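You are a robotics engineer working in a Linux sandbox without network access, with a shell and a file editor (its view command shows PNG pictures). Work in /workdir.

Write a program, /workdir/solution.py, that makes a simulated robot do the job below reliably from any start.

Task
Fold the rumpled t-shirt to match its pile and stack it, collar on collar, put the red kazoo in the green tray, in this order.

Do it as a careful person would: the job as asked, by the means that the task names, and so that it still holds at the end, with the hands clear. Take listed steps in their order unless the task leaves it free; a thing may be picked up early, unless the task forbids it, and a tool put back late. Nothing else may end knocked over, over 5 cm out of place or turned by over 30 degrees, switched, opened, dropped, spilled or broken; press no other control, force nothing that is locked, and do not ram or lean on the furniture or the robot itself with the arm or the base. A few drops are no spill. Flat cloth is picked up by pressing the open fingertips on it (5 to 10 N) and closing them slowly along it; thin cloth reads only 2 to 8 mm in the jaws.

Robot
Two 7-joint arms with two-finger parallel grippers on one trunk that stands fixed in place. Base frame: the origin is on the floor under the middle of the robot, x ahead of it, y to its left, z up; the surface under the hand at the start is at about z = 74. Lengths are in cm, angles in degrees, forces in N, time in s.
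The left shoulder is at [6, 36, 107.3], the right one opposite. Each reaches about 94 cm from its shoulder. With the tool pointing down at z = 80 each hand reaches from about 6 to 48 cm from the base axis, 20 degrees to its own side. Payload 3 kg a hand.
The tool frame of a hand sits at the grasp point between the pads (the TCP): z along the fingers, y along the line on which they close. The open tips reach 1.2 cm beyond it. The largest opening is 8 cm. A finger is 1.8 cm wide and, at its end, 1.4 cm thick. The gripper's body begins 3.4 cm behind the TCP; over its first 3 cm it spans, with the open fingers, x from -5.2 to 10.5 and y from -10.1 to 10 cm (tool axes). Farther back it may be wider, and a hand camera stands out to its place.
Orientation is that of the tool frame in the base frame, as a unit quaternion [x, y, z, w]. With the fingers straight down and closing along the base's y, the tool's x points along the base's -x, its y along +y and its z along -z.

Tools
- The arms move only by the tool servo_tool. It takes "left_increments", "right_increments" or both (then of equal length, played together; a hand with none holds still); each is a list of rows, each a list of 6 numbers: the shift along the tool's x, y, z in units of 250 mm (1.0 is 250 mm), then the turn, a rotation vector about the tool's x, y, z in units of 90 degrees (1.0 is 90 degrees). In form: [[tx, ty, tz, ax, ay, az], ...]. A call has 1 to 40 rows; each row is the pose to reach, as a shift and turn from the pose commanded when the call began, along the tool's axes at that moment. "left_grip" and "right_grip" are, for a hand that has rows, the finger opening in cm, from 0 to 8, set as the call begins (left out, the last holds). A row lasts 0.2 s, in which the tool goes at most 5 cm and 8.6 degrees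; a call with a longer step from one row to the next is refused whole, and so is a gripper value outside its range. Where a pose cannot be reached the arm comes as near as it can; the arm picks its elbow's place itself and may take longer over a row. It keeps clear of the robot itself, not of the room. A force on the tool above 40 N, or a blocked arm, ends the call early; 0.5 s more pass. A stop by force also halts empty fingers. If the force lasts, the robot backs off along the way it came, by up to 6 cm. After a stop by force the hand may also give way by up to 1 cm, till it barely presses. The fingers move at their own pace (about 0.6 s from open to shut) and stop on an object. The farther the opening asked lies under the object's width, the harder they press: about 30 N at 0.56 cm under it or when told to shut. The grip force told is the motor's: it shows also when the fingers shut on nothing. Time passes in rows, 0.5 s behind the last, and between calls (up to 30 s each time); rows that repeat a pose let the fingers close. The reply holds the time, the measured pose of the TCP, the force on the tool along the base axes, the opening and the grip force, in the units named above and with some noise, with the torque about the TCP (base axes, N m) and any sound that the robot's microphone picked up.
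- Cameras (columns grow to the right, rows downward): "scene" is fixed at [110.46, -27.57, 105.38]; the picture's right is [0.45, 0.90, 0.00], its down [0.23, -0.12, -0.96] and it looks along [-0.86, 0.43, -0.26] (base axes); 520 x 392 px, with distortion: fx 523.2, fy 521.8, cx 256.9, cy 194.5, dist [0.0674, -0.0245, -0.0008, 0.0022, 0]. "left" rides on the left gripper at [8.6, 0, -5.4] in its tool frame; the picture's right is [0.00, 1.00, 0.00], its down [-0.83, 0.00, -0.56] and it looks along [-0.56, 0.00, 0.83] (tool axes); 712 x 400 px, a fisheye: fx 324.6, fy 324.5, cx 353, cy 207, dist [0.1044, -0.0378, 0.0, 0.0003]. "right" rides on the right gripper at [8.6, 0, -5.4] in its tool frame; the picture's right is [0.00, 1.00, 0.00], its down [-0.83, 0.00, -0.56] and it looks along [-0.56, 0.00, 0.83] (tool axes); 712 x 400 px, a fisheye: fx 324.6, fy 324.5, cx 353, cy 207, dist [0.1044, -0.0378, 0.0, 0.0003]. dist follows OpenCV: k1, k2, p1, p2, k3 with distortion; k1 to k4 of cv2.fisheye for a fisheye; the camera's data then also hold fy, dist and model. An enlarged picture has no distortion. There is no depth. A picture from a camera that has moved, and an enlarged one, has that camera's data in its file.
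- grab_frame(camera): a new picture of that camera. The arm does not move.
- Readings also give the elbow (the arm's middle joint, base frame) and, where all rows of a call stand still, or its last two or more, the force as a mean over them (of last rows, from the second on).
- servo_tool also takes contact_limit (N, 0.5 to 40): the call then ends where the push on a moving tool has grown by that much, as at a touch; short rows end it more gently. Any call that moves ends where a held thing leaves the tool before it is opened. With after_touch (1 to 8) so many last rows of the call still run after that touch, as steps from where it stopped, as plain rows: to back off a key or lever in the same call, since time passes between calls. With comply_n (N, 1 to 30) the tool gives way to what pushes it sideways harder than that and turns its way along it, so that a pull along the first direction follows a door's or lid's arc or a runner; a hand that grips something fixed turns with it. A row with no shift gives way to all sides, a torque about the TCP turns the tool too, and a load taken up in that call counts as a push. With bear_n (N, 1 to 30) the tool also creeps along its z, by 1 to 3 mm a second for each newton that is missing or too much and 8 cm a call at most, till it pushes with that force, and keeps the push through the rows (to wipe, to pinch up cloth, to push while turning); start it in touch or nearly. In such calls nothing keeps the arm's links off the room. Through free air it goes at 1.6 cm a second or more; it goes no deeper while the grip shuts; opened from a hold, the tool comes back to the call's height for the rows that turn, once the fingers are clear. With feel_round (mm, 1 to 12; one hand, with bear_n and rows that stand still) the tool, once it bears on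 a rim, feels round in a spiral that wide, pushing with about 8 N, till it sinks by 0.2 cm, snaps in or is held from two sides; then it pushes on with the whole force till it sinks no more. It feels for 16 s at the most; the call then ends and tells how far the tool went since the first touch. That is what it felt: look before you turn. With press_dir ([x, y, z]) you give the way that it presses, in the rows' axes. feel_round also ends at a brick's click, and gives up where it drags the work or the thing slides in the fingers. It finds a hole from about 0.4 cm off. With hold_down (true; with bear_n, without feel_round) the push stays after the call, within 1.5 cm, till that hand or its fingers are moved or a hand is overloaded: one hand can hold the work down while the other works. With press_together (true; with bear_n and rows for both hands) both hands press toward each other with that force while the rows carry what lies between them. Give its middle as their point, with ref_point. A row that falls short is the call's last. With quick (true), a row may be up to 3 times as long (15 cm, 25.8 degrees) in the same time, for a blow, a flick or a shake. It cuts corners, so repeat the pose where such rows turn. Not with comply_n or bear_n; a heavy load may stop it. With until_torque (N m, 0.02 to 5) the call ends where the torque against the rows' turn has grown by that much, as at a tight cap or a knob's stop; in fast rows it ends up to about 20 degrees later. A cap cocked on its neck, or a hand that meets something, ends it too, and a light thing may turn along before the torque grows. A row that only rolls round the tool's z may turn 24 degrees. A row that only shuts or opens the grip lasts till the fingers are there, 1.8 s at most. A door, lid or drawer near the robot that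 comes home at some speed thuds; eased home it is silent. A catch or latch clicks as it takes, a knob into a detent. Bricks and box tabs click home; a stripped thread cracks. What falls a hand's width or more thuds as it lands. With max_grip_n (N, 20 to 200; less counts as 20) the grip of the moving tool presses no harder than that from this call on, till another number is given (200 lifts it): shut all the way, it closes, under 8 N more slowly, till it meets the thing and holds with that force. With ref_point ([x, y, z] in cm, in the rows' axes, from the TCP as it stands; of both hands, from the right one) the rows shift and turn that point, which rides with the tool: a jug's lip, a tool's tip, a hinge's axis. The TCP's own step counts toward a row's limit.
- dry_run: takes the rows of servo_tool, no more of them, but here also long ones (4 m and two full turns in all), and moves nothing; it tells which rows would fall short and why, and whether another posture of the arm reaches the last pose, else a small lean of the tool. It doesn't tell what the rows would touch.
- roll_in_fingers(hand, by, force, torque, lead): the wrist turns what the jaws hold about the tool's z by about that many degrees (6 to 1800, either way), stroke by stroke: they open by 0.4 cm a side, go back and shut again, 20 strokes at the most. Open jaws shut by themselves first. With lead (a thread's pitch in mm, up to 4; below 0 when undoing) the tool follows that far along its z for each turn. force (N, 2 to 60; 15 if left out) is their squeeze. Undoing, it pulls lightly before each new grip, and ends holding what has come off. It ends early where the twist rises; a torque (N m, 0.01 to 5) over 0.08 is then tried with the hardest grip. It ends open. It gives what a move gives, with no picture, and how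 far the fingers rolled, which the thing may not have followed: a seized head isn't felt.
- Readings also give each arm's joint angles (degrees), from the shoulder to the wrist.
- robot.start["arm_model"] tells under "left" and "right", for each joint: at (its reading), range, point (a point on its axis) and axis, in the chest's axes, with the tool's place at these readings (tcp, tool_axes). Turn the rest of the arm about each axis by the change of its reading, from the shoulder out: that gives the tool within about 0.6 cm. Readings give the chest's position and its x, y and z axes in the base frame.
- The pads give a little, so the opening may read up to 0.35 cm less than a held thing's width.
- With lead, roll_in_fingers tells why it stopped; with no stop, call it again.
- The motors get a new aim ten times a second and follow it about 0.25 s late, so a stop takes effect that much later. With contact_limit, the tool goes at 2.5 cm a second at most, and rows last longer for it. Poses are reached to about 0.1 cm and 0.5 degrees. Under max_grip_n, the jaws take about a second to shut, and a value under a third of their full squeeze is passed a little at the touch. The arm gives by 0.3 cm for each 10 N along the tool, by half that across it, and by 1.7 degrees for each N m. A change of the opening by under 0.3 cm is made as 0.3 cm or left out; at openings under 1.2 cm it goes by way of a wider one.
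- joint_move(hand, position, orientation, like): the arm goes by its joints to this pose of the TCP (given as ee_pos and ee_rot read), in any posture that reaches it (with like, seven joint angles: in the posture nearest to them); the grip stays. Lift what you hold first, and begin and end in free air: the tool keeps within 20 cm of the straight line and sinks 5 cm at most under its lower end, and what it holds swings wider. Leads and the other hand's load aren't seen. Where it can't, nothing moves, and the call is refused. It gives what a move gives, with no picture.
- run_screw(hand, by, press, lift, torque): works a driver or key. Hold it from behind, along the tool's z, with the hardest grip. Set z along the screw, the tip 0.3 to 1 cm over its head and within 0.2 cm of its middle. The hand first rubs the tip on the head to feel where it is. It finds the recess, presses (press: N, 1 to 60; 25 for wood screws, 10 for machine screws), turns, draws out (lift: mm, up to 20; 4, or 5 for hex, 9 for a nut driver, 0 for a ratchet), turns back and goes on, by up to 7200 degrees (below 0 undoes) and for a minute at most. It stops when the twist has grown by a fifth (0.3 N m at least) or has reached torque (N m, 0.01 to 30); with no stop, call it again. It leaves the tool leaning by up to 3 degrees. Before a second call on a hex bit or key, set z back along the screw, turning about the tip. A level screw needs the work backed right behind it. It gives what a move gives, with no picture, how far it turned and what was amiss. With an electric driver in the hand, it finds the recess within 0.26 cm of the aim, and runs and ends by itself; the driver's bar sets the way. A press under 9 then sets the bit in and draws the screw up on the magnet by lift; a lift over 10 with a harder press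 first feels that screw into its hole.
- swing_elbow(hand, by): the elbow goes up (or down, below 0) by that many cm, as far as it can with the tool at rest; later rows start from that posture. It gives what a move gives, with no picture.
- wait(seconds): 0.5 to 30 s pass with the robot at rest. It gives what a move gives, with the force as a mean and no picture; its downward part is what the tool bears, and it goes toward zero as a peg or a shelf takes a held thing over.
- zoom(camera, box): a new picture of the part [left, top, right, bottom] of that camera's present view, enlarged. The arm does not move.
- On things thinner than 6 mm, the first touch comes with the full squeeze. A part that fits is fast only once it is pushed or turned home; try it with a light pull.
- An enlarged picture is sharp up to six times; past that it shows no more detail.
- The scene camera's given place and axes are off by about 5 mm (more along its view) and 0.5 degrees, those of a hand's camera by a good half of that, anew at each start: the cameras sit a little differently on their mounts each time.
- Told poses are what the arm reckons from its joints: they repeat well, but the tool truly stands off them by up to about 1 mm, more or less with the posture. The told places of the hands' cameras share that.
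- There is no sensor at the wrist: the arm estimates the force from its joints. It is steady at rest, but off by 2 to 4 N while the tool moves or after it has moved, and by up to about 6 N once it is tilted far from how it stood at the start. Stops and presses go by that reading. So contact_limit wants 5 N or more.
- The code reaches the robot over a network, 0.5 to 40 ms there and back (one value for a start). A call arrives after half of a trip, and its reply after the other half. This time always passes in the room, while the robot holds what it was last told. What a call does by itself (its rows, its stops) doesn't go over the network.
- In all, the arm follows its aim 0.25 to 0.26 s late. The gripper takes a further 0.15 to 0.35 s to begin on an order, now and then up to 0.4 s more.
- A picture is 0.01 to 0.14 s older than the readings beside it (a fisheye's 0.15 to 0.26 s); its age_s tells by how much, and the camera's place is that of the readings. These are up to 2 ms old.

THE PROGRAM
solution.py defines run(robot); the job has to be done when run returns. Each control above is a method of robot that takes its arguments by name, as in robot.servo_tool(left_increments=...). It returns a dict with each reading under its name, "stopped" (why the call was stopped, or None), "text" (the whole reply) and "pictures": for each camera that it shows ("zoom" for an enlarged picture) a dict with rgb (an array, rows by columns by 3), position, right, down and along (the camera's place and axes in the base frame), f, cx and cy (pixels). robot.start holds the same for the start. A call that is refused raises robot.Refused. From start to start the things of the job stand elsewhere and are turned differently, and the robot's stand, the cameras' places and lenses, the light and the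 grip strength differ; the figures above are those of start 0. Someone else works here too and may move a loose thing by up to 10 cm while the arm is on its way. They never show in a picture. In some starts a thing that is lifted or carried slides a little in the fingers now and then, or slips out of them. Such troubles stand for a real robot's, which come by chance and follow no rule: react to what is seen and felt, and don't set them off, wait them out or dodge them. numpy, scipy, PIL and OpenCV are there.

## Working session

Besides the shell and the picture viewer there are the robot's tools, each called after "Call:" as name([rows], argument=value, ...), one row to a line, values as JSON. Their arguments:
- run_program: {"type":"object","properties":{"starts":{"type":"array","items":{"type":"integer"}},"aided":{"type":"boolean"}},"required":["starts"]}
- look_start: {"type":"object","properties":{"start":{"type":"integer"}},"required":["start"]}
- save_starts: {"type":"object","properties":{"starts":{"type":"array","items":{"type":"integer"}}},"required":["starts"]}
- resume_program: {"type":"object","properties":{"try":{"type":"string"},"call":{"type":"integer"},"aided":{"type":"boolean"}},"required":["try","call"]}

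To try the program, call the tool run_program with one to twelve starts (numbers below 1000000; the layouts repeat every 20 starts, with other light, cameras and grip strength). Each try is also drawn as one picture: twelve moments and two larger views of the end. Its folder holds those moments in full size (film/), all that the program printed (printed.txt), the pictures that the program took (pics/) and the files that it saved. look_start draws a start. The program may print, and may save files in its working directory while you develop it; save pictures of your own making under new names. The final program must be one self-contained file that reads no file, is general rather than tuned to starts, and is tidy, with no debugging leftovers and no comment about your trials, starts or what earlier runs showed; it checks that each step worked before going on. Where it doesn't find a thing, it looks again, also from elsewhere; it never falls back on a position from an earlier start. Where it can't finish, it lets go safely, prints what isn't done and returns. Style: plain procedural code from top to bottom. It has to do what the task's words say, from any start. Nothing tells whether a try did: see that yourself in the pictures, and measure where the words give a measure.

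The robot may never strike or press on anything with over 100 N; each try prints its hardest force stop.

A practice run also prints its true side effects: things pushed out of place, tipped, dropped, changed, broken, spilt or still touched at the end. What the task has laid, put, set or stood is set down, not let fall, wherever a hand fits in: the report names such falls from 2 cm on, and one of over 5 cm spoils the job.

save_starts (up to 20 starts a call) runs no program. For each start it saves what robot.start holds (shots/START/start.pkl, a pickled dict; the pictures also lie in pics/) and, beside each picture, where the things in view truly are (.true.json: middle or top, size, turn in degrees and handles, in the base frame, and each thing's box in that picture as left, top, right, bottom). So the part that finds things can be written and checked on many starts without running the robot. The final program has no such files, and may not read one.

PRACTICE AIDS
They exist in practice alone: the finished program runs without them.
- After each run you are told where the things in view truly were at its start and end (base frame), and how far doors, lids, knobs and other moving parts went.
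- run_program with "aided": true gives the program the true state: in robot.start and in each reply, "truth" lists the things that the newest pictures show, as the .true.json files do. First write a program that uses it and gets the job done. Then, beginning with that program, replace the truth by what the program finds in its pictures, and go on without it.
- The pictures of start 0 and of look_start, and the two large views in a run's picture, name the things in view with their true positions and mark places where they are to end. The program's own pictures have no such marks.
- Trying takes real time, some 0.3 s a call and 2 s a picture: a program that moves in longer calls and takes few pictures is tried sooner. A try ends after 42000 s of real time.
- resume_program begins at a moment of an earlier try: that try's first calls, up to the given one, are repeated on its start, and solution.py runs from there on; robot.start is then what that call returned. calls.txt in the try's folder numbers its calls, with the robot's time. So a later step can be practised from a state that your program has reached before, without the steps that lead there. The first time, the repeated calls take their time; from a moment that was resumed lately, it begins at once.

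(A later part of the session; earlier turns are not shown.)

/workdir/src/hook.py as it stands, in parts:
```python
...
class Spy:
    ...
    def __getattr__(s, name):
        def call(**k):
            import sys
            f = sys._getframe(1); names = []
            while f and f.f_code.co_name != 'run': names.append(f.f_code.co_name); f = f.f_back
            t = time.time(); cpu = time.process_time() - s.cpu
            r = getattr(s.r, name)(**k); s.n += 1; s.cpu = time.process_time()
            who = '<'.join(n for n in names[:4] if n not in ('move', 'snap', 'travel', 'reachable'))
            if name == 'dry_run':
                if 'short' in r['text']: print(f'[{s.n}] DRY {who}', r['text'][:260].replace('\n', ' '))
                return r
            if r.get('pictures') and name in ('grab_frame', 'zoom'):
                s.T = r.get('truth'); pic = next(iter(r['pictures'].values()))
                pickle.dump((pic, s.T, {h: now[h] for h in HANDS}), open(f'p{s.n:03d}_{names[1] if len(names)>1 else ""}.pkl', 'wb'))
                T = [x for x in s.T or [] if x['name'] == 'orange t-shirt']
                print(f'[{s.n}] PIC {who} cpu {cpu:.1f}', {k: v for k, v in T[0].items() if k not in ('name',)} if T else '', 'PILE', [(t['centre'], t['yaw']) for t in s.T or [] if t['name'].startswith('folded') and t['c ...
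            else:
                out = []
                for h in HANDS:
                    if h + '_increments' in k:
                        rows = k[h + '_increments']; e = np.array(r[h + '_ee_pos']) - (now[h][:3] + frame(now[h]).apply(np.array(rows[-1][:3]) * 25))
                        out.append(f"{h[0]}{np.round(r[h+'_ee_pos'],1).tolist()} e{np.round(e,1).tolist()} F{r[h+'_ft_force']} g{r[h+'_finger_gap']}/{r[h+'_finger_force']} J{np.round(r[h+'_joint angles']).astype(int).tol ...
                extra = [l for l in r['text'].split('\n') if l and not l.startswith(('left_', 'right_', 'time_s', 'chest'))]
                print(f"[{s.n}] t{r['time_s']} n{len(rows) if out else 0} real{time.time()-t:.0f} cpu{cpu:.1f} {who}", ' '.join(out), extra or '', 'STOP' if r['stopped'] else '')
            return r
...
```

View /workdir/dev/t2.png

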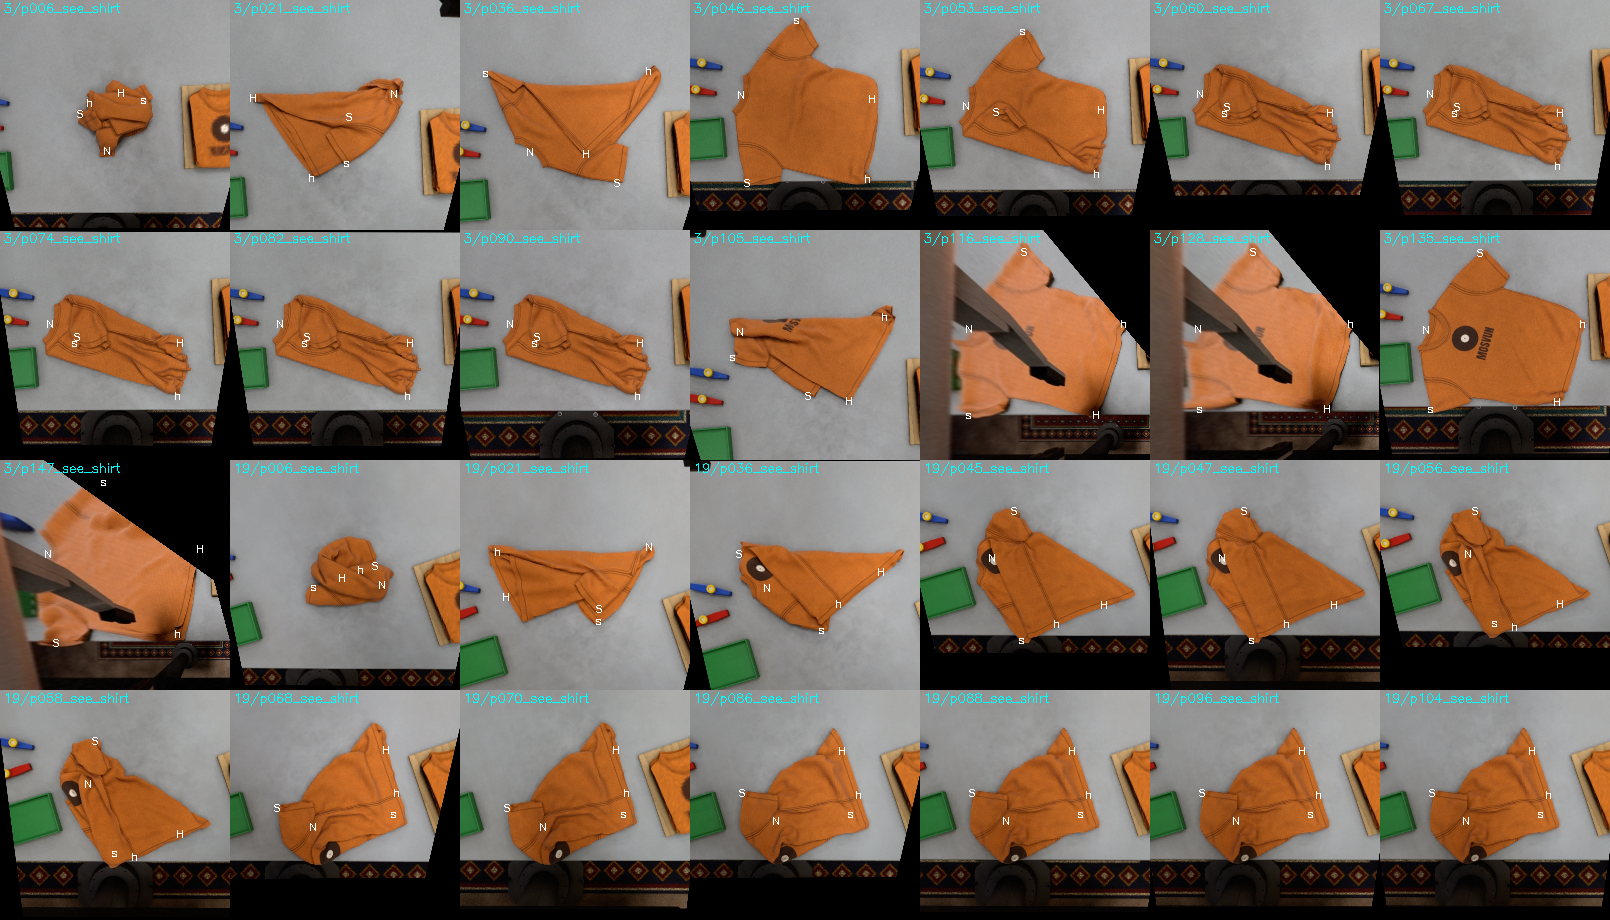

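View /workdir/dev/t.png

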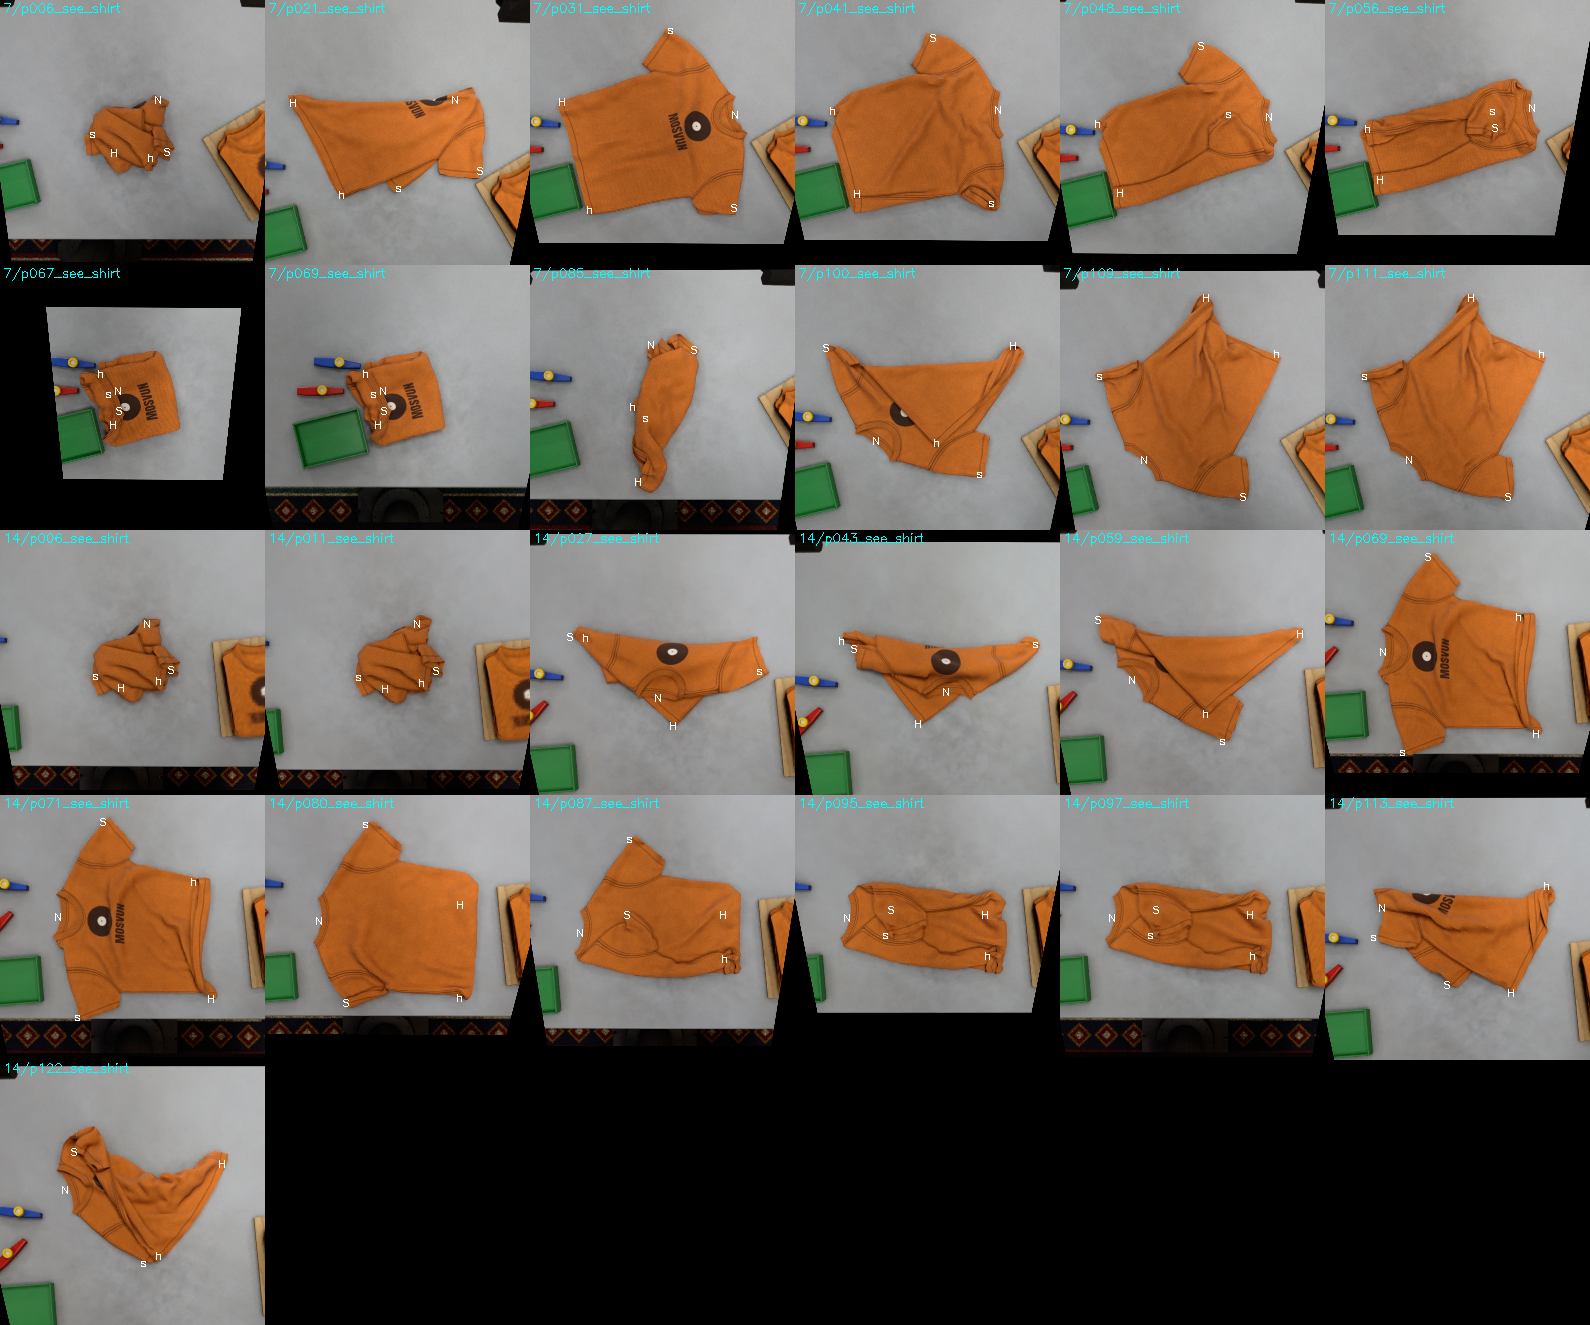

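```bash
cd /workdir; cat > dev/lg.sh <<'EOF'
#!/bin/bash
# lg.sh run start from to [width]
awk -v a=$3 -v b=$4 '{ if (match($0,/^\[[0-9]+\]/)) n=substr($0,2,RLENGTH-2)+0; if (n>=a && n<=b) print }' /workdir/runs/$1_start$2/log.txt | sed -E "s/\{'centre'.*//; s/ real[0-9]+ cpu[0-9.]+//; s/<fold_and_stack//; s/ e\[-?0\.[01],-?0\.[01],-?0\.[012]\]//g; s/; another posture of the arm reaches the last pose//g; s/\[\[.*\]\]$//" | cut -c1-${5:-260}
EOF
chmod +x dev/lg.sh; dev/lg.sh 015 3 60 67 420; echo ...;  dev/lg.sh 015 3 105 128 330
```

```text
[60] PIC see_shirt<see_strip<fold_in_half cpu 0.0 
  strip [ 43.  -19.6] 68.5 40.5 
   pair [ 63.  13.  75. 187. -18.  -2.] [ 50.  18.  75. 367.  18.   2.] 3.4
[62] t154.1 n19 fold_in_half l[59.0,27.9,98.2] e[-4.4,2.1,2.2] F[1.6,0.7,1.6] g4.97/0.1 J[-102,-53,94,111,50,88,119] r[50.9,4.4,101.3] e[0.8,-1.0,5.3] F[-0.4,0.5,-0.7] g4.97/0.0 J[-28,74,99,113,-83,90,-209] ['left hand out of reach, approached as far as the arm can: row 16 (row 16: the arm would meet the other arm; short by 0.9 cm and 7.0 degrees)', 'right hand out of reach, approached as far as the arm can: row 16 (
[63] t154.9 n11 pinch<fold_in_half l[58.9,27.9,98.2] e[-4.4,15.1,22.9] F[0.5,0.9,0.0] g4.97/0.1 J[-102,-53,94,111,50,88,119] r[50.9,4.5,101.2] e[0.8,-13.9,25.9] F[-0.4,0.5,-0.6] g4.97/0.0 J[-26,80,102,113,-88,95,-209] ['left hand out of reach, approached as far as the arm can: row 1 (row 1: the arm would meet the other arm; short by 4.6 cm and 10.0 degrees)', 'right hand out of reach, approached as far as the arm can
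[64] t156.5 n4 let_go<fold_in_half l[58.9,27.9,100.7] e[0.0,0.1,-2.5] F[1.0,-1.0,-2.4] g3.45/0.0 J[-102,-53,90,110,50,91,119] r[50.9,4.4,102.2] e[0.0,-0.1,-4.0] F[0.2,1.0,-0.6] g3.45/0.2 J[-26,81,104,112,-88,97,-209] ['right hand out of reach, approached as far as the arm can: row 3 (row 3: joint 7 at its end (1 is at the shoulder); short by 1.5 cm and 0.0 degrees)', "left joints allow a turn about the tool's z of: [
[65] t157.2 n4 fold_in_half l[59.0,27.9,108.7] e[0.0,-13.1,12.7] F[0.2,-1.6,1.3] g3.45/0.1 J[-102,-54,82,103,48,102,119] r[50.9,4.4,103.3] e[0.0,13.0,7.3] F[0.1,0.1,-0.8] g3.45/0.0 J[-25,82,106,112,-88,99,-209] ['right hand out of reach, approached as far as the arm can: row 1 (row 1: joint 7 at its end (1 is at the shoulder); short by 6.9 cm and 0.0 degrees)', "left joints allow a turn about the tool's z of: [350.0,
[66] t162.4 n18 see_shirt<see_strip l[40.0,38.0,108.2] F[1.3,2.0,-0.8] g8.0/0.0 J[-42,-46,34,151,24,71,-55] r[51.4,-0.3,124.2] F[0.7,0.6,0.2] g8.0/0.0 J[-19,45,93,71,-33,113,64] ["left joints allow a turn about the tool's z of: [230.0, -210.0]", "right joints allow a turn about the tool's z of: [70.0, -290.0]"] 
[67] PIC see_shirt<see_strip<fold_in_half cpu 0.0 
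  strip [ 43.  -19.7] 68.7 40.5 
   pair [ 63.  13.  75. 188. -18.  -2.] [ 50.  18.  75. 368.  18.   2.] 3.4
...
[105] PIC see_shirt<spread cpu 0.0 
  flat? [ 2.4 99.   0.9  8.6] overlap 0.54 front False score 67 missing 238 out 0
  lay cost 41.3 [35.  0.] 0 1.0
[107] t244.9 n12 pinch<spread_by_side<spread l[69.5,18.8,75.6] e[0.1,0.2,0.3] F[-0.1,0.7,6.1] g3.98/0.1 J[-14,53,32,98,-40,41,-71] r[59.4,-10.4,75.4] F[0.8,0.0,4.4] g4.0/0.0 J[-36,76,67,109,-84,64,-2] ["left joints allow a turn about the tool's z of: [150.0, -240.0]", "right joints allow a turn about the tool's z of: [120.0, -20
[108] t250.9 n3 pinch<spread_by_side<spread l[69.4,18.9,76.8] e[-0.0,0.3,0.0] F[2.0,-2.1,-0.2] g0.37/12.4 J[-15,51,33,98,-39,42,-71] r[59.5,-10.4,76.7] F[0.0,1.3,-0.6] g0.41/13.1 J[-36,75,68,110,-82,65,-3] ["left joints allow a turn about the tool's z of: [150.0, -240.0]", "right joints allow a turn about the tool's z of: [120.0
[109] t254.3 n14 lay_out<spread_by_side<spread l[82.9,15.6,124.5] e[-0.1,0.3,0.2] F[-0.3,-0.2,0.1] g0.37/11.7 J[-12,34,41,64,-28,57,-63] r[82.9,-14.6,124.4] F[-0.2,0.3,-0.7] g0.39/11.8 J[-26,59,91,62,-76,74,-50] ["left joints allow a turn about the tool's z of: [150.0, -190.0]", "right joints allow a turn about the tool's z of: 
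[110] t256.4 n9 lay_out<spread_by_side<spread l[82.9,18.2,124.5] e[-0.0,-1.2,0.1] F[1.1,-3.0,1.4] g0.37/12.2 J[-14,32,41,66,-26,58,-66] r[83.0,-17.1,124.3] e[-0.0,1.5,-0.1] F[0.0,3.2,-2.5] g0.39/11.6 J[-28,58,91,62,-74,75,-52] ["left joints allow a turn about the tool's z of: [150.0, -190.0]", "right joints allow a turn about th
[111] t260.7 n18 lay_out<spread_by_side<spread l[34.4,16.4,77.0] e[-0.2,0.1,0.2] F[1.9,-0.4,0.9] g0.37/12.1 J[2,17,21,159,-51,8,-17] r[34.2,-15.5,77.2] e[-0.4,0.1,0.4] F[-0.1,0.3,-0.2] g0.37/11.0 J[-58,64,71,154,-94,59,3] ["left joints allow a turn about the tool's z of: [210.0, -220.0]", "right joints allow a turn about the too
[112] t263.0 n5 let_go<lay_out<spread_by_side l[31.4,16.4,82.0] e[-0.2,0.0,0.2] F[-0.3,-1.3,-0.9] g3.45/0.1 J[-20,0,57,169,0,11,-52] r[31.2,-15.5,82.1] F[1.1,1.4,0.2] g3.47/0.0 J[-65,62,82,161,-87,61,3] ["left joints allow a turn about the tool's z of: [150.0, -170.0]", "right joints allow a turn about the tool's z of: [110.0, -
[113] t264.7 n9 see_shirt<spread l[31.5,16.3,90.2] e[-8.5,-21.7,-17.8] F[-0.3,-1.2,-2.1] g8.0/0.1 J[-2,-27,48,168,35,37,-76] r[31.2,-15.5,83.2] e[-20.2,-15.9,-44.7] F[-0.1,1.1,0.0] g8.0/0.0 J[-66,62,84,161,-85,62,2] ["right hand out of reach, approached as far as the arm can: row 1 (row 1: the arm would meet the robot's body; sh
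[114] t266.6 n7 see_shirt<spread l[39.9,38.0,108.0] F[0.2,-1.6,0.3] g8.0/0.0 J[-35,-43,28,152,20,69,-51] ["left joints allow a turn about the tool's z of: [230.0, -210.0]"] 
[115] t267.4 n9 see_shirt<spread r[31.2,-15.4,83.2] e[-20.2,-15.9,-44.7] F[0.0,1.3,-1.2] g8.0/0.0 J[-66,62,84,161,-85,62,2] ["right hand out of reach, approached as far as the arm can: row 1 (row 1: the arm would meet the robot's body; short by 5.4 cm and 0.0 degrees)", "right joints allow a turn about the tool's z of: [90.0, -2
[116] PIC see_shirt<spread cpu 0.0 
  flat? [ 4.1 99.   1.8  2.7] overlap 0.55 front False score 79 missing 361 out 0
  lay cost 41.3 [35.  0.] 0 1.0
[118] t272.5 n11 pinch<spread_by_side<spread l[34.4,18.4,75.5] F[-0.1,0.4,4.6] g4.0/0.2 J[1,21,16,157,-68,6,-6] r[34.6,-13.8,75.5] F[0.5,0.2,3.3] g4.0/0.8 J[-52,65,67,151,-97,57,5] ["left joints allow a turn about the tool's z of: [210.0, -230.0]", "right joints allow a turn about the tool's z of: [110.0, -210.0]"] 
[119] t273.4 n1 pinch<spread_by_side<spread l[34.4,18.4,75.4] e[-0.0,0.0,0.3] F[-1.7,1.6,14.3] g4.0/0.8 J[1,21,16,157,-68,6,-6] r[34.6,-13.8,75.4] e[0.0,-0.0,0.3] F[0.7,-1.2,7.2] g4.0/0.1 J[-52,65,67,151,-97,57,5] ["left joints allow a turn about the tool's z of: [210.0, -230.0]", "right joints allow a turn about the tool's z of
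[120] t279.4 n3 pinch<spread_by_side<spread l[34.4,18.4,76.7] F[0.9,-0.7,-1.8] g0.35/12.3 J[-4,18,22,159,-60,8,-14] r[34.5,-13.9,76.5] F[0.6,0.6,0.1] g0.35/43.3 J[-54,64,69,152,-95,57,5] ["left joints allow a turn about the tool's z of: [210.0, -230.0]", "right joints allow a turn about the tool's z of: [110.0, -210.0]"] 
[121] t284.7 n18 lay_out<spread_by_side<spread l[82.9,15.8,124.4] e[-0.1,-0.2,0.1] F[0.5,0.0,0.4] g0.35/12.0 J[-15,35,46,65,-32,57,-62] r[82.9,-15.2,124.3] F[0.5,-0.8,-1.7] g0.35/43.0 J[-26,56,87,62,-71,73,-51] ["left joints allow a turn about the tool's z of: [150.0, -190.0]", "right joints allow a turn about the tool's z of: [
[122] t286.7 n7 lay_out<spread_by_side<spread l[82.9,18.3,124.5] e[-0.1,-1.1,0.1] F[-0.3,-2.5,-0.2] g0.35/11.8 J[-16,34,46,65,-30,59,-64] r[82.9,-17.6,124.3] e[-0.0,1.0,-0.1] F[0.2,3.2,-1.9] g0.35/43.0 J[-28,56,87,62,-70,74,-53] ["left joints allow a turn about the tool's z of: [150.0, -190.0]", "right joints allow a turn about 
[123] t291.1 n18 lay_out<spread_by_side<spread l[34.6,16.4,76.7] F[-0.2,1.2,0.4] g0.35/12.1 J[-4,19,25,157,-58,9,-12] r[34.5,-16.0,77.0] e[-0.1,-0.4,0.2] F[0.4,1.4,-0.8] g0.32/43.0 J[-56,58,69,154,-93,53,3] ["left joints allow a turn about the tool's z of: [210.0, -220.0]", "right joints allow a turn about the tool's z of: [110.
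[124] t294.0 n5 let_go<lay_out<spread_by_side l[31.7,16.4,81.7] F[1.6,-0.7,-0.2] g3.54/0.1 J[-30,2,65,169,-11,10,-45] r[31.5,-16.0,82.0] F[1.7,0.8,-1.1] g3.52/0.0 J[-65,55,82,161,-85,55,2] ["left joints allow a turn about the tool's z of: [100.0, -160.0]", "right joints allow a turn about the tool's z of: [110.0, -210.0]"] 
[125] t296.5 n9 see_shirt<spread l[31.6,16.3,89.9] e[-8.4,-21.7,-18.1] F[0.2,-0.5,1.2] g7.96/0.0 J[16,-21,26,169,18,31,-64] r[31.5,-16.0,82.5] e[-19.9,-16.4,-45.3] F[0.9,0.8,-0.8] g7.96/0.2 J[-66,55,83,161,-84,55,1] ["right hand out of reach, approached as far as the arm can: row 1 (row 1: the arm would meet the robot's body; sh
[126] t298.5 n7 see_shirt<spread l[40.1,38.0,108.0] F[0.0,0.6,-0.2] g7.96/0.1 J[-15,-39,11,153,7,66,-40] ["left joints allow a turn about the tool's z of: [230.0, -210.0]"] 
[127] t299.2 n9 see_shirt<spread r[31.5,-16.0,82.5] e[-19.9,-16.4,-45.3] F[1.3,0.4,-0.2] g7.96/0.0 J[-66,55,83,161,-84,55,1] ["right hand out of reach, approached as far as the arm can: row 1 (row 1: the arm would meet the robot's body; short by 5.7 cm and 0.0 degrees)", "right joints allow a turn about the tool's z of: [30.0, -
[128] PIC see_shirt<spread cpu 0.0 
  flat? [ 5.5 99.   1.9  6.9] overlap 0.55 front False score 67 missing 339 out 15
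  lay cost 41.3 [35.  0.] 0 1.0
```

```bash
cd /workdir; python3 - <<'EOF'
s=open('dev/lg.sh').read()
s=s.replace('''| cut -c1''','''| sed -E "s/,? ?\\"(left|right) joints allow[^\\"]*\\"//g; s/ hand out of reach, approached as far as the arm can//g; s/ \\(1 is at the shoulder\\)//g; s/ J\\[[^]]*\\]//g; s/<spread//g; s/ \\[\\] $//" | cut -c1''')
open('dev/lg.sh','w').write(s)
s=open('src/hook.py').read()
s=s.replace("if l and not l.startswith(","if l and 'joints allow' not in l and not l.startswith(")
open('src/hook.py','w').write(s)
EOF
dev/lg.sh 015 19 36 104 280 | grep -v -E "see_shirt.* l\[|PIC|let_go"
```

```text
  flat? [99.  10.9  1.8  1.8] overlap 0.50 front False score 60 missing 309 out 0
  lay cost 75.5 [ 39. -19.] 24 1.0
[38] t92.1 n14 pinch_by_side l[55.0,-9.2,75.6] e[-0.0,-0.0,0.3] F[-3.1,0.8,6.0] g4.0/0.0 r[73.9,-30.0,75.6] e[-0.0,-0.3,0.3] F[-1.4,0.7,6.4] g3.98/0.0
[39] t97.8 n3 pinch_by_side l[55.0,-9.2,76.8] F[-1.2,0.5,-2.5] g0.32/39.2 r[73.8,-30.0,76.8] e[-0.1,-0.3,-0.0] F[0.2,-0.6,-1.3] g0.3/39.0
[40] t101.3 n14 lay_out_by_side l[70.0,9.4,124.4] e[-0.2,-0.1,0.1] F[-2.1,-0.7,-0.3] g0.32/39.0 r[81.4,-15.3,124.5] e[0.2,-0.2,0.2] F[-1.4,0.7,1.1] g0.3/39.6
[41] t103.4 n11 lay_out_by_side l[68.9,11.9,124.4] e[1.0,-2.7,0.0] F[-0.8,-2.8,0.0] g0.32/39.4 r[82.4,-17.5,124.4] e[-1.0,2.6,0.1] F[-2.8,2.7,1.1] g0.3/39.1 [, "stopped in row 7 (left hand): the force on the tool changed by as much as was asked; the commanded pose now lies on the
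[42] t107.3 n17 lay_out_by_side l[32.7,-5.5,76.9] F[0.4,1.4,0.7] g0.32/38.8 r[45.0,-33.2,76.7] e[0.2,-0.4,-0.1] F[1.1,1.1,1.6] g0.3/39.7
  flat? [99.   1.9  3.   9.9] overlap 0.64 front False score 65 missing 205 out 0
  lay cost 75.5 [ 39. -19.] 24 1.0
[49] t119.5 n13 pinch_by_side l[34.6,-10.4,75.6] e[-0.0,0.1,0.3] F[-2.0,3.6,6.8] g3.96/0.1 r[43.8,-34.1,75.6] F[-3.5,-1.3,10.2] g3.98/0.0
[50] t121.1 n3 pinch_by_side l[34.6,-10.4,76.9] F[-1.0,2.1,-1.1] g0.35/39.0 r[43.7,-34.1,76.8] F[0.2,1.2,-1.7] g0.3/38.7
[51] t125.0 n16 lay_out_by_side l[70.8,8.4,124.4] F[-1.4,2.0,0.5] g0.35/39.0 r[80.6,-13.7,124.4] e[-0.0,0.2,0.1] F[-1.2,-0.8,1.5] g0.3/38.9
[52] t126.7 n14 lay_out_by_side l[70.0,10.0,124.4] e[2.1,-4.5,-0.0] F[-0.3,-0.6,-0.8] g0.35/38.7 r[81.3,-15.2,124.3] e[-2.1,4.9,-0.1] F[-3.1,1.9,0.2] g0.3/38.9 [, "stopped in row 6 (right hand): the force on the tool changed by as much as was asked; the commanded pose now lies on
[53] t130.7 n17 lay_out_by_side l[33.4,-7.7,77.1] e[-0.4,0.1,0.3] F[0.3,3.1,2.3] g0.35/39.3 r[44.1,-30.6,76.6] e[0.2,0.0,-0.1] F[2.6,-0.4,0.6] g0.3/39.2
  flat? [ 3.7 99.   3.9  6.3] overlap 0.60 front False score 66 missing 160 out 13
  lay cost 75.5 [ 39. -19.] 24 1.0
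[60] t142.4 n14 pinch_by_side l[54.7,7.0,75.6] e[0.0,0.0,0.3] F[-1.7,2.5,8.1] g3.93/0.1 r[34.8,-4.2,75.7] e[0.4,0.0,0.4] F[-1.4,-1.0,21.8] g4.0/0.1
[61] t143.2 n1 pinch_by_side l[54.7,7.0,75.6] e[0.1,0.0,0.3] F[-1.9,2.5,8.0] g3.93/0.1 r[34.8,-4.3,75.7] e[0.4,0.0,0.0] F[0.9,-0.4,9.4] g4.0/0.0
[62] t144.7 n3 pinch_by_side l[54.6,7.0,76.8] F[-2.5,2.3,0.1] g0.39/39.0 r[34.7,-4.2,77.0] e[0.3,0.1,-0.2] F[1.7,-2.1,-0.8] g0.35/39.1
[63] t149.9 n17 lay_out_by_side l[71.1,7.3,124.4] F[-1.4,1.7,1.3] g0.35/38.6 r[80.0,-12.8,124.3] F[-0.8,-0.1,1.8] g0.35/38.8
[64] t151.5 n17 lay_out_by_side l[70.4,8.8,124.4] e[2.5,-5.7,0.1] F[-0.8,0.2,0.8] g0.35/39.2 r[80.6,-14.3,124.4] e[-2.8,5.8,0.0] F[-1.5,1.9,1.5] g0.35/39.4 [, "stopped in row 5 (right hand): the force on the tool changed by as much as was asked; the commanded pose now lies on the
[65] t156.2 n17 lay_out_by_side l[34.1,-8.8,76.8] F[-1.0,2.6,0.5] g0.35/38.8 r[43.7,-29.5,76.6] e[0.3,0.1,-0.2] F[-0.1,0.7,-0.7] g0.35/38.3
  flat? [ 1.9 99.   1.4  7.3] overlap 0.70 front False score 77 missing 73 out 14
  lay cost 75.5 [ 39. -19.] 24 1.0
[71] DRY choose_by_side left hand would fall short: row 1, 2 (row 1: the arm would meet the other arm; short by 3.1 cm and 2.0 degrees)
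[72] DRY choose_by_side right hand would fall short: row 2 (row 2: the arm would meet the other arm; short by 4.2 cm and 0.0 degrees)
[74] t167.7 n14 pinch_by_side l[34.6,-13.2,88.7] e[0.0,0.8,13.3] F[-1.4,2.5,1.2] g3.98/0.1 r[43.4,-33.0,88.4] e[-0.0,-0.1,13.0] F[0.3,0.5,0.7] g3.96/0.0 ['left: row 7 (row 7: the arm would meet the other arm; short by 1.0 cm and 1.0 degrees)'] 
[75] t169.9 n7 pinch_by_side l[34.7,-13.9,79.9] e[0.0,0.1,4.5] F[-0.2,0.2,0.7] g3.98/0.0 r[43.4,-32.9,78.6] e[-0.0,0.0,3.2] F[-1.1,-0.9,0.0] g3.96/0.1 ['left: row 3 (row 3: the arm would meet the other arm; short by 1.2 cm and 0.0 degrees)'] 
[76] t171.5 n4 pinch_by_side l[34.6,-14.1,75.5] F[-1.9,1.5,6.5] g3.98/0.1 r[43.4,-32.9,75.8] e[-0.0,0.0,0.4] F[-2.2,-0.2,11.6] g3.93/0.0
[77] t173.2 n3 pinch_by_side l[34.6,-14.0,76.8] F[-0.7,0.9,-0.2] g0.35/38.5 r[43.3,-32.9,76.8] F[-1.1,-2.1,0.5] g0.39/39.0
[78] t174.1 n16 lay_out_by_side l[34.6,-14.1,77.7] e[-37.0,-20.4,-46.6] F[-0.2,1.6,0.0] g0.35/39.1 r[43.2,-32.8,78.9] e[-36.5,-20.9,-45.5] F[-0.6,0.6,-2.7] g0.39/38.6 ['left: row 1 (row 1: the arm would meet the other arm; short by 1.1 cm and 2.0 degrees)'] 
[79] t174.9 n15 lay_out_by_side l[34.6,-14.1,79.8] e[-37.0,-20.4,-44.6] F[-1.7,2.5,-0.8] g0.35/38.8 r[43.2,-32.6,81.0] e[-36.5,-20.8,-43.3] F[-0.5,-0.4,-1.9] g0.39/39.2 ['left: row 1 (row 1: the arm would meet the other arm; short by 1.2 cm and 2.0 degrees)'] 
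[80] t175.7 n14 lay_out_by_side l[34.8,-14.3,81.8] e[-36.9,-20.6,-42.6] F[-1.8,1.2,-0.3] g0.35/38.9 r[43.1,-32.4,83.0] e[-36.6,-20.6,-41.4] F[-0.5,-1.3,-2.2] g0.39/38.4 ['left: row 1 (row 1: the arm would meet the other arm; short by 1.2 cm and 2.0 degrees)'] 
[81] t179.8 n13 lay_out_by_side l[71.5,6.3,124.3] F[-1.1,1.3,0.9] g0.35/38.5 r[79.8,-12.0,124.4] e[0.0,-0.2,-0.0] F[-1.6,-0.4,0.4] g0.37/38.7
[82] t181.8 n19 lay_out_by_side l[70.5,8.4,124.3] e[2.5,-6.1,-0.1] F[-0.4,-0.6,0.1] g0.35/39.4 r[80.7,-14.1,124.3] e[-2.7,6.1,-0.0] F[-1.9,2.3,0.4] g0.37/39.1 [, "stopped in row 7 (right hand): the force on the tool changed by as much as was asked; the commanded pose now lies on 
[83] t186.5 n17 lay_out_by_side l[34.3,-8.7,76.9] e[-0.0,0.4,0.1] F[-2.3,1.9,0.7] g0.35/38.7 r[43.5,-29.6,76.8] e[0.2,-0.3,-0.0] F[0.2,1.8,0.8] g0.35/38.9
  flat? [ 4.7 99.   0.8  6.9] overlap 0.75 front False score 79 missing 23 out 20
  lay cost 75.5 [ 39. -19.] 24 1.0
[89] DRY choose_by_side left hand would fall short: row 1, 2 (row 1: the arm would meet the other arm; short by 5.3 cm and 4.0 degrees)
[90] DRY choose_by_side right hand would fall short: row 2 (row 2: the arm would meet the other arm; short by 4.1 cm and 0.0 degrees)
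[91] DRY choose_by_side left hand would fall short: row 2 (row 2: the arm would meet the other arm; short by 3.4 cm and 0.0 degrees)
[92] DRY choose_by_side left hand would fall short: row 1, 2 (row 1: the arm would meet the other arm; short by 7.4 cm and 5.0 degrees)
[93] DRY choose_by_side left hand would fall short: row 1 (row 1: the arm would meet the other arm; short by 5.5 cm and 4.0 degrees)
[94] DRY choose_by_side left hand would fall short: row 1, 2 (row 1: the arm would meet the other arm; short by 10.0 cm and 7.0 degrees)
  flat? [ 4.1 99.   0.8  7. ] overlap 0.76 front False score 80 missing 17 out 24
  lay cost 75.5 [ 39. -19.] 24 1.0
[97] DRY choose_by_side left hand would fall short: row 1, 2 (row 1: the arm would meet the other arm; short by 4.9 cm and 4.0 degrees)
[98] DRY choose_by_side right hand would fall short: row 2 (row 2: the arm would meet the other arm; short by 4.3 cm and 0.0 degrees)
[99] DRY choose_by_side left hand would fall short: row 2 (row 2: the arm would meet the other arm; short by 3.4 cm and 0.0 degrees)
[100] DRY choose_by_side left hand would fall short: row 1, 2 (row 1: the arm would meet the other arm; short by 7.3 cm and 5.0 degrees)
[101] DRY choose_by_side left hand would fall short: row 1 (row 1: the arm would meet the other arm; short by 5.4 cm and 4.0 degrees)
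[102] DRY choose_by_side left hand would fall short: row 1, 2 (row 1: the arm would meet the other arm; short by 9.6 cm and 8.0 degrees)
  flat? [ 4.9 99.   0.8  7. ] overlap 0.76 front False score 80 missing 17 out 23
Stopped: the shirt could not be spread flat. Not done: fold the t-shirt and stack it on its pile; put the red kazoo in the green tray.
```

```bash
cd /workdir; for s in 0 1 2 6 7 9 13 16 18; do echo == $s; grep -E "   pair" runs/015_start$s/log.txt | tail -1; done; dev/lg.sh 015 7 56 67 300 | grep -v PIC;  dev/lg.sh 015 6 68 84 330 | grep -v -E "PIC|see_shirt"; grep -h STOP runs/015_start{6,18}/log.txt | grep -v lay_out | sed -E 's/ real[0-9]+ cpu[0-9.]+//; s/ J\[[^]]*\]//g' | cut -c1-420
```

```text
== 0
   pair [ 44.   9.  75. -37.   6.  -5.] [ 58.   8.  75. 143. -18.  13.] 3.4
== 1
   pair [ 49. -30.  75. -42.  13. -12.] [ 62. -32.  75. 138. -13.  12.] 3.4
== 2
   pair [ 66.  -6.  75. -73.   7. -21.] [ 78. -17.  75. 107.  -2.   8.] 3.4
== 6
   pair [ 36.  -5.  75. -90.   0. -18.] [ 42. -19.  75.  90.  -0.  18.] 3.4
== 7
   pair [ 51. -30.  75. -44.  13. -12.] [ 65. -26.  75. 136. -13.  12.] 3.4
== 9
   pair [ 46.  18.  75. -55.  10. -15.] [ 59.  15.  75. 125. -10.  15.] 3.4
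== 13
   pair [ 52. -33.  75. -25.  20.  -9.] [ 67. -28.  75. 155.  -7.   3.] 3.4
== 16
   pair [ 37. -26.  75. -68.   7. -17.] [ 50. -36.  75. 112.  -7.  17.] 3.4
== 18
   pair [ 48.  12.  75. -46.   6.  -6.] [ 62.   8.  75. 134. -15.  16.] 3.4
  strip [46.5  8.7] -73.4 41.9 
   pair [ 51. -30.  75. -44.  13. -12.] [ 65. -26.  75. 136. -13.  12.] 3.4
[58] t135.1 n7 fold_in_half l[50.6,-17.0,96.0] F[-0.4,0.7,1.2] g5.0/0.1 r[65.0,-39.3,96.1] F[-1.0,1.2,-0.6] g4.97/0.0
[59] t137.5 n9 pinch<fold_in_half l[50.7,-30.1,75.8] e[0.2,-0.1,0.4] F[-1.1,0.5,7.7] g5.0/0.1 r[65.1,-26.4,75.7] e[0.0,-0.1,0.3] F[-4.5,-0.3,6.2] g5.0/1.2
[60] t143.4 n3 pinch<fold_in_half l[50.7,-30.0,76.7] e[0.2,0.1,-0.1] F[2.0,0.8,0.4] g0.5/23.0 r[64.9,-26.4,76.8] F[-3.2,-0.3,-3.2] g0.62/6.4
[61] t147.6 n18 fold_in_half l[40.8,3.2,77.4] e[0.2,0.1,-0.0] F[3.6,2.6,1.9] g0.5/23.0 r[54.8,7.9,77.4] F[-2.2,-2.4,-3.3] g0.65/6.8
[62] t154.3 n6 let_go<fold_in_half l[39.3,8.0,82.3] F[0.4,-0.7,1.2] g3.5/0.1 r[53.5,12.6,82.5] F[-0.5,-2.6,-3.7] g3.55/0.0
[63] t158.1 n3 fold_in_half l[39.4,20.8,96.0] F[-0.4,0.6,1.1] g3.5/0.0 r[53.5,-0.5,96.1] e[0.0,-0.2,0.1] F[-2.3,-1.2,-1.4] g3.55/0.1
[64] t161.9 n10 look<stack r[50.8,-49.7,103.2] e[-0.1,-0.2,-0.0] F[-1.2,-0.3,-2.1] g8.0/0.0
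[66] t166.0 n9 see_shirt<see_packet l[40.0,37.9,108.0] F[0.6,-0.5,-0.4] g8.0/0.1 r[55.0,-0.0,111.8] F[-2.4,-1.2,-1.7] g8.0/0.1
  AGAIN
  strip [49.1 18.7] -73.4 42.8 
  shift to [75.2  6. ] -154.0 {'left': array([2. , 7.2]), 'right': array([38.25919252, -7.2       ])}
[70] t170.6 n12 pinch<shift_strip<fold_in_half l[56.4,18.9,76.8] e[-0.2,0.1,1.5] F[0.1,0.5,2.1] g2.99/0.1 r[53.1,-20.2,77.0] e[-0.0,-0.2,1.6] F[2.1,1.0,-2.3] g3.03/0.1 [, 'stops so far: 1, the hardest at 40 N', 'stopped in row 11 (left hand): the force on the tool passed its limit at 40 N (the readings are from after the stop); 
[71] t172.3 n3 pinch<shift_strip<fold_in_half l[56.3,18.9,78.3] F[-0.1,0.4,-0.2] g0.14/35.9 r[53.1,-20.2,78.5] F[1.4,0.0,-1.8] g0.0/25.8 [, 'stops so far: 1, the hardest at 40 N'] 
[72] t174.5 n4 let_go<put_down<shift_strip l[56.4,19.0,83.3] F[0.1,0.6,-0.5] g4.96/0.1 [, 'stops so far: 1, the hardest at 40 N'] 
  strip [49.2 18.7] -73.4 42.8 
  shift to [75.2  6. ] -154.0 {'left': array([2. , 7.2]), 'right': array([38.28146112, -7.2       ])}
[76] t180.8 n12 pinch<shift_strip<fold_in_half l[56.6,18.7,76.8] e[-0.0,-0.1,1.5] F[-0.4,0.1,5.3] g2.99/0.2 r[53.2,-20.1,76.8] e[-0.0,-0.0,1.4] F[0.8,1.0,-1.8] g3.03/0.1 [, 'stops so far: 2, the hardest at 40 N', 'stopped in row 11 (left hand): the force on the tool passed its limit at 40 N (the readings are from after the stop)
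[77] t182.5 n3 pinch<shift_strip<fold_in_half l[56.5,18.8,78.3] F[-0.9,-0.4,-0.3] g0.15/36.3 r[53.1,-20.1,78.4] F[0.8,-0.2,-1.9] g0.0/25.3 [, 'stops so far: 2, the hardest at 40 N'] 
[78] t184.7 n4 let_go<put_down<shift_strip l[56.6,18.8,83.3] F[0.2,0.7,-1.0] g4.96/0.0 [, 'stops so far: 2, the hardest at 40 N'] 
  strip [49.2 18.7] -73.5 42.7 
  shift to [75.2  6. ] -154.0 {'left': array([2. , 7.2]), 'right': array([38.22663734, -7.2       ])}
[82] t190.3 n12 pinch<shift_strip<fold_in_half l[56.6,18.8,76.8] e[-0.0,-0.0,1.5] F[1.0,2.3,1.6] g2.98/0.5 r[53.1,-20.1,77.0] e[-0.1,-0.0,1.5] F[1.1,1.2,-1.4] g2.98/0.0 [, 'stops so far: 3, the hardest at 40 N', 'stopped in row 11 (left hand): the force on the tool passed its limit at 40 N (the readings are from after the stop);
[83] t191.8 n3 pinch<shift_strip<fold_in_half l[56.6,18.8,78.3] F[0.8,0.3,-1.1] g0.15/36.0 r[53.1,-20.1,78.5] F[1.1,1.2,-1.1] g0.0/28.0 [, 'stops so far: 3, the hardest at 40 N'] 
[84] t193.7 n4 let_go<put_down<shift_strip l[56.6,18.8,83.3] F[-0.5,-0.4,-1.5] g4.96/0.0 [, 'stops so far: 3, the hardest at 40 N'] 
[70] t170.6 n12 pinch<shift_strip<fold_in_half l[56.4,18.9,76.8] e[-0.2,0.1,1.5] F[0.1,0.5,2.1] g2.99/0.1 r[53.1,-20.2,77.0] e[-0.0,-0.2,1.6] F[2.1,1.0,-2.3] g3.03/0.1 ["left joints allow a turn about the tool's z of: [290.0, -120.0]", "right joints allow a turn about the tool's z of: [190.0, -210.0]", 'stops so far: 1, the hardest at 40 N', 'stopped in row 11 (left hand): the force on the tool passed its limit at 40
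[76] t180.8 n12 pinch<shift_strip<fold_in_half l[56.6,18.7,76.8] e[-0.0,-0.1,1.5] F[-0.4,0.1,5.3] g2.99/0.2 r[53.2,-20.1,76.8] e[-0.0,-0.0,1.4] F[0.8,1.0,-1.8] g3.03/0.1 ["left joints allow a turn about the tool's z of: [290.0, -120.0]", "right joints allow a turn about the tool's z of: [190.0, -210.0]", 'stops so far: 2, the hardest at 40 N', 'stopped in row 11 (left hand): the force on the tool passed its limit at 
[82] t190.3 n12 pinch<shift_strip<fold_in_half l[56.6,18.8,76.8] e[-0.0,-0.0,1.5] F[1.0,2.3,1.6] g2.98/0.5 r[53.1,-20.1,77.0] e[-0.1,-0.0,1.5] F[1.1,1.2,-1.4] g2.98/0.0 ["left joints allow a turn about the tool's z of: [290.0, -120.0]", "right joints allow a turn about the tool's z of: [190.0, -210.0]", 'stops so far: 3, the hardest at 40 N', 'stopped in row 11 (left hand): the force on the tool passed its limit at 4
[88] t199.3 n12 pinch<shift_strip<fold_in_half l[56.7,18.8,76.8] e[0.1,-0.0,1.5] F[-0.1,-0.9,4.2] g2.99/0.1 r[53.0,-20.0,76.9] e[0.0,0.0,1.5] F[0.5,0.3,-3.0] g3.01/0.0 ["left joints allow a turn about the tool's z of: [290.0, -120.0]", "right joints allow a turn about the tool's z of: [190.0, -210.0]", 'stops so far: 4, the hardest at 40 N', 'stopped in row 11 (left hand): the force on the tool passed its limit at 40
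[182] t404.3 n11 set_kazoo_down<put_kazoo_in_tray l[40.5,25.4,76.1] e[0.0,-0.0,0.3] F[0.0,0.8,0.9] g2.24/21.2 ["left joints allow a turn about the tool's z of: [90.0, -250.0]", 'stops so far: 4, the hardest at 40 N', "stopped in row 11 (left hand): the force on the tool changed by as much as was asked; the commanded pose now lies on the row's line, as far along as the tool got"] STOP
[101] t228.5 n9 pick_kazoo<put_kazoo_in_tray l[50.4,15.7,76.8] e[0.2,0.1,1.2] F[-0.5,1.2,0.8] g4.0/0.0 ["left joints allow a turn about the tool's z of: [190.0, -230.0]", "stopped in row 8 (left hand): the force on the tool changed by as much as was asked; the commanded pose now lies on the row's line, as far along as the tool got"] STOP
[123] t263.3 n11 set_kazoo_down<put_kazoo_in_tray l[40.4,23.9,76.1] e[0.1,0.0,0.3] F[-0.3,0.5,0.2] g2.25/25.1 ["left joints allow a turn about the tool's z of: [200.0, -230.0]", 'stops so far: 1, the hardest at 40 N', 'stopped in row 11 (left hand): the force on the tool passed its limit at 40 N (the readings are from after the stop); the commanded pose is now the measured one'] STOP
```

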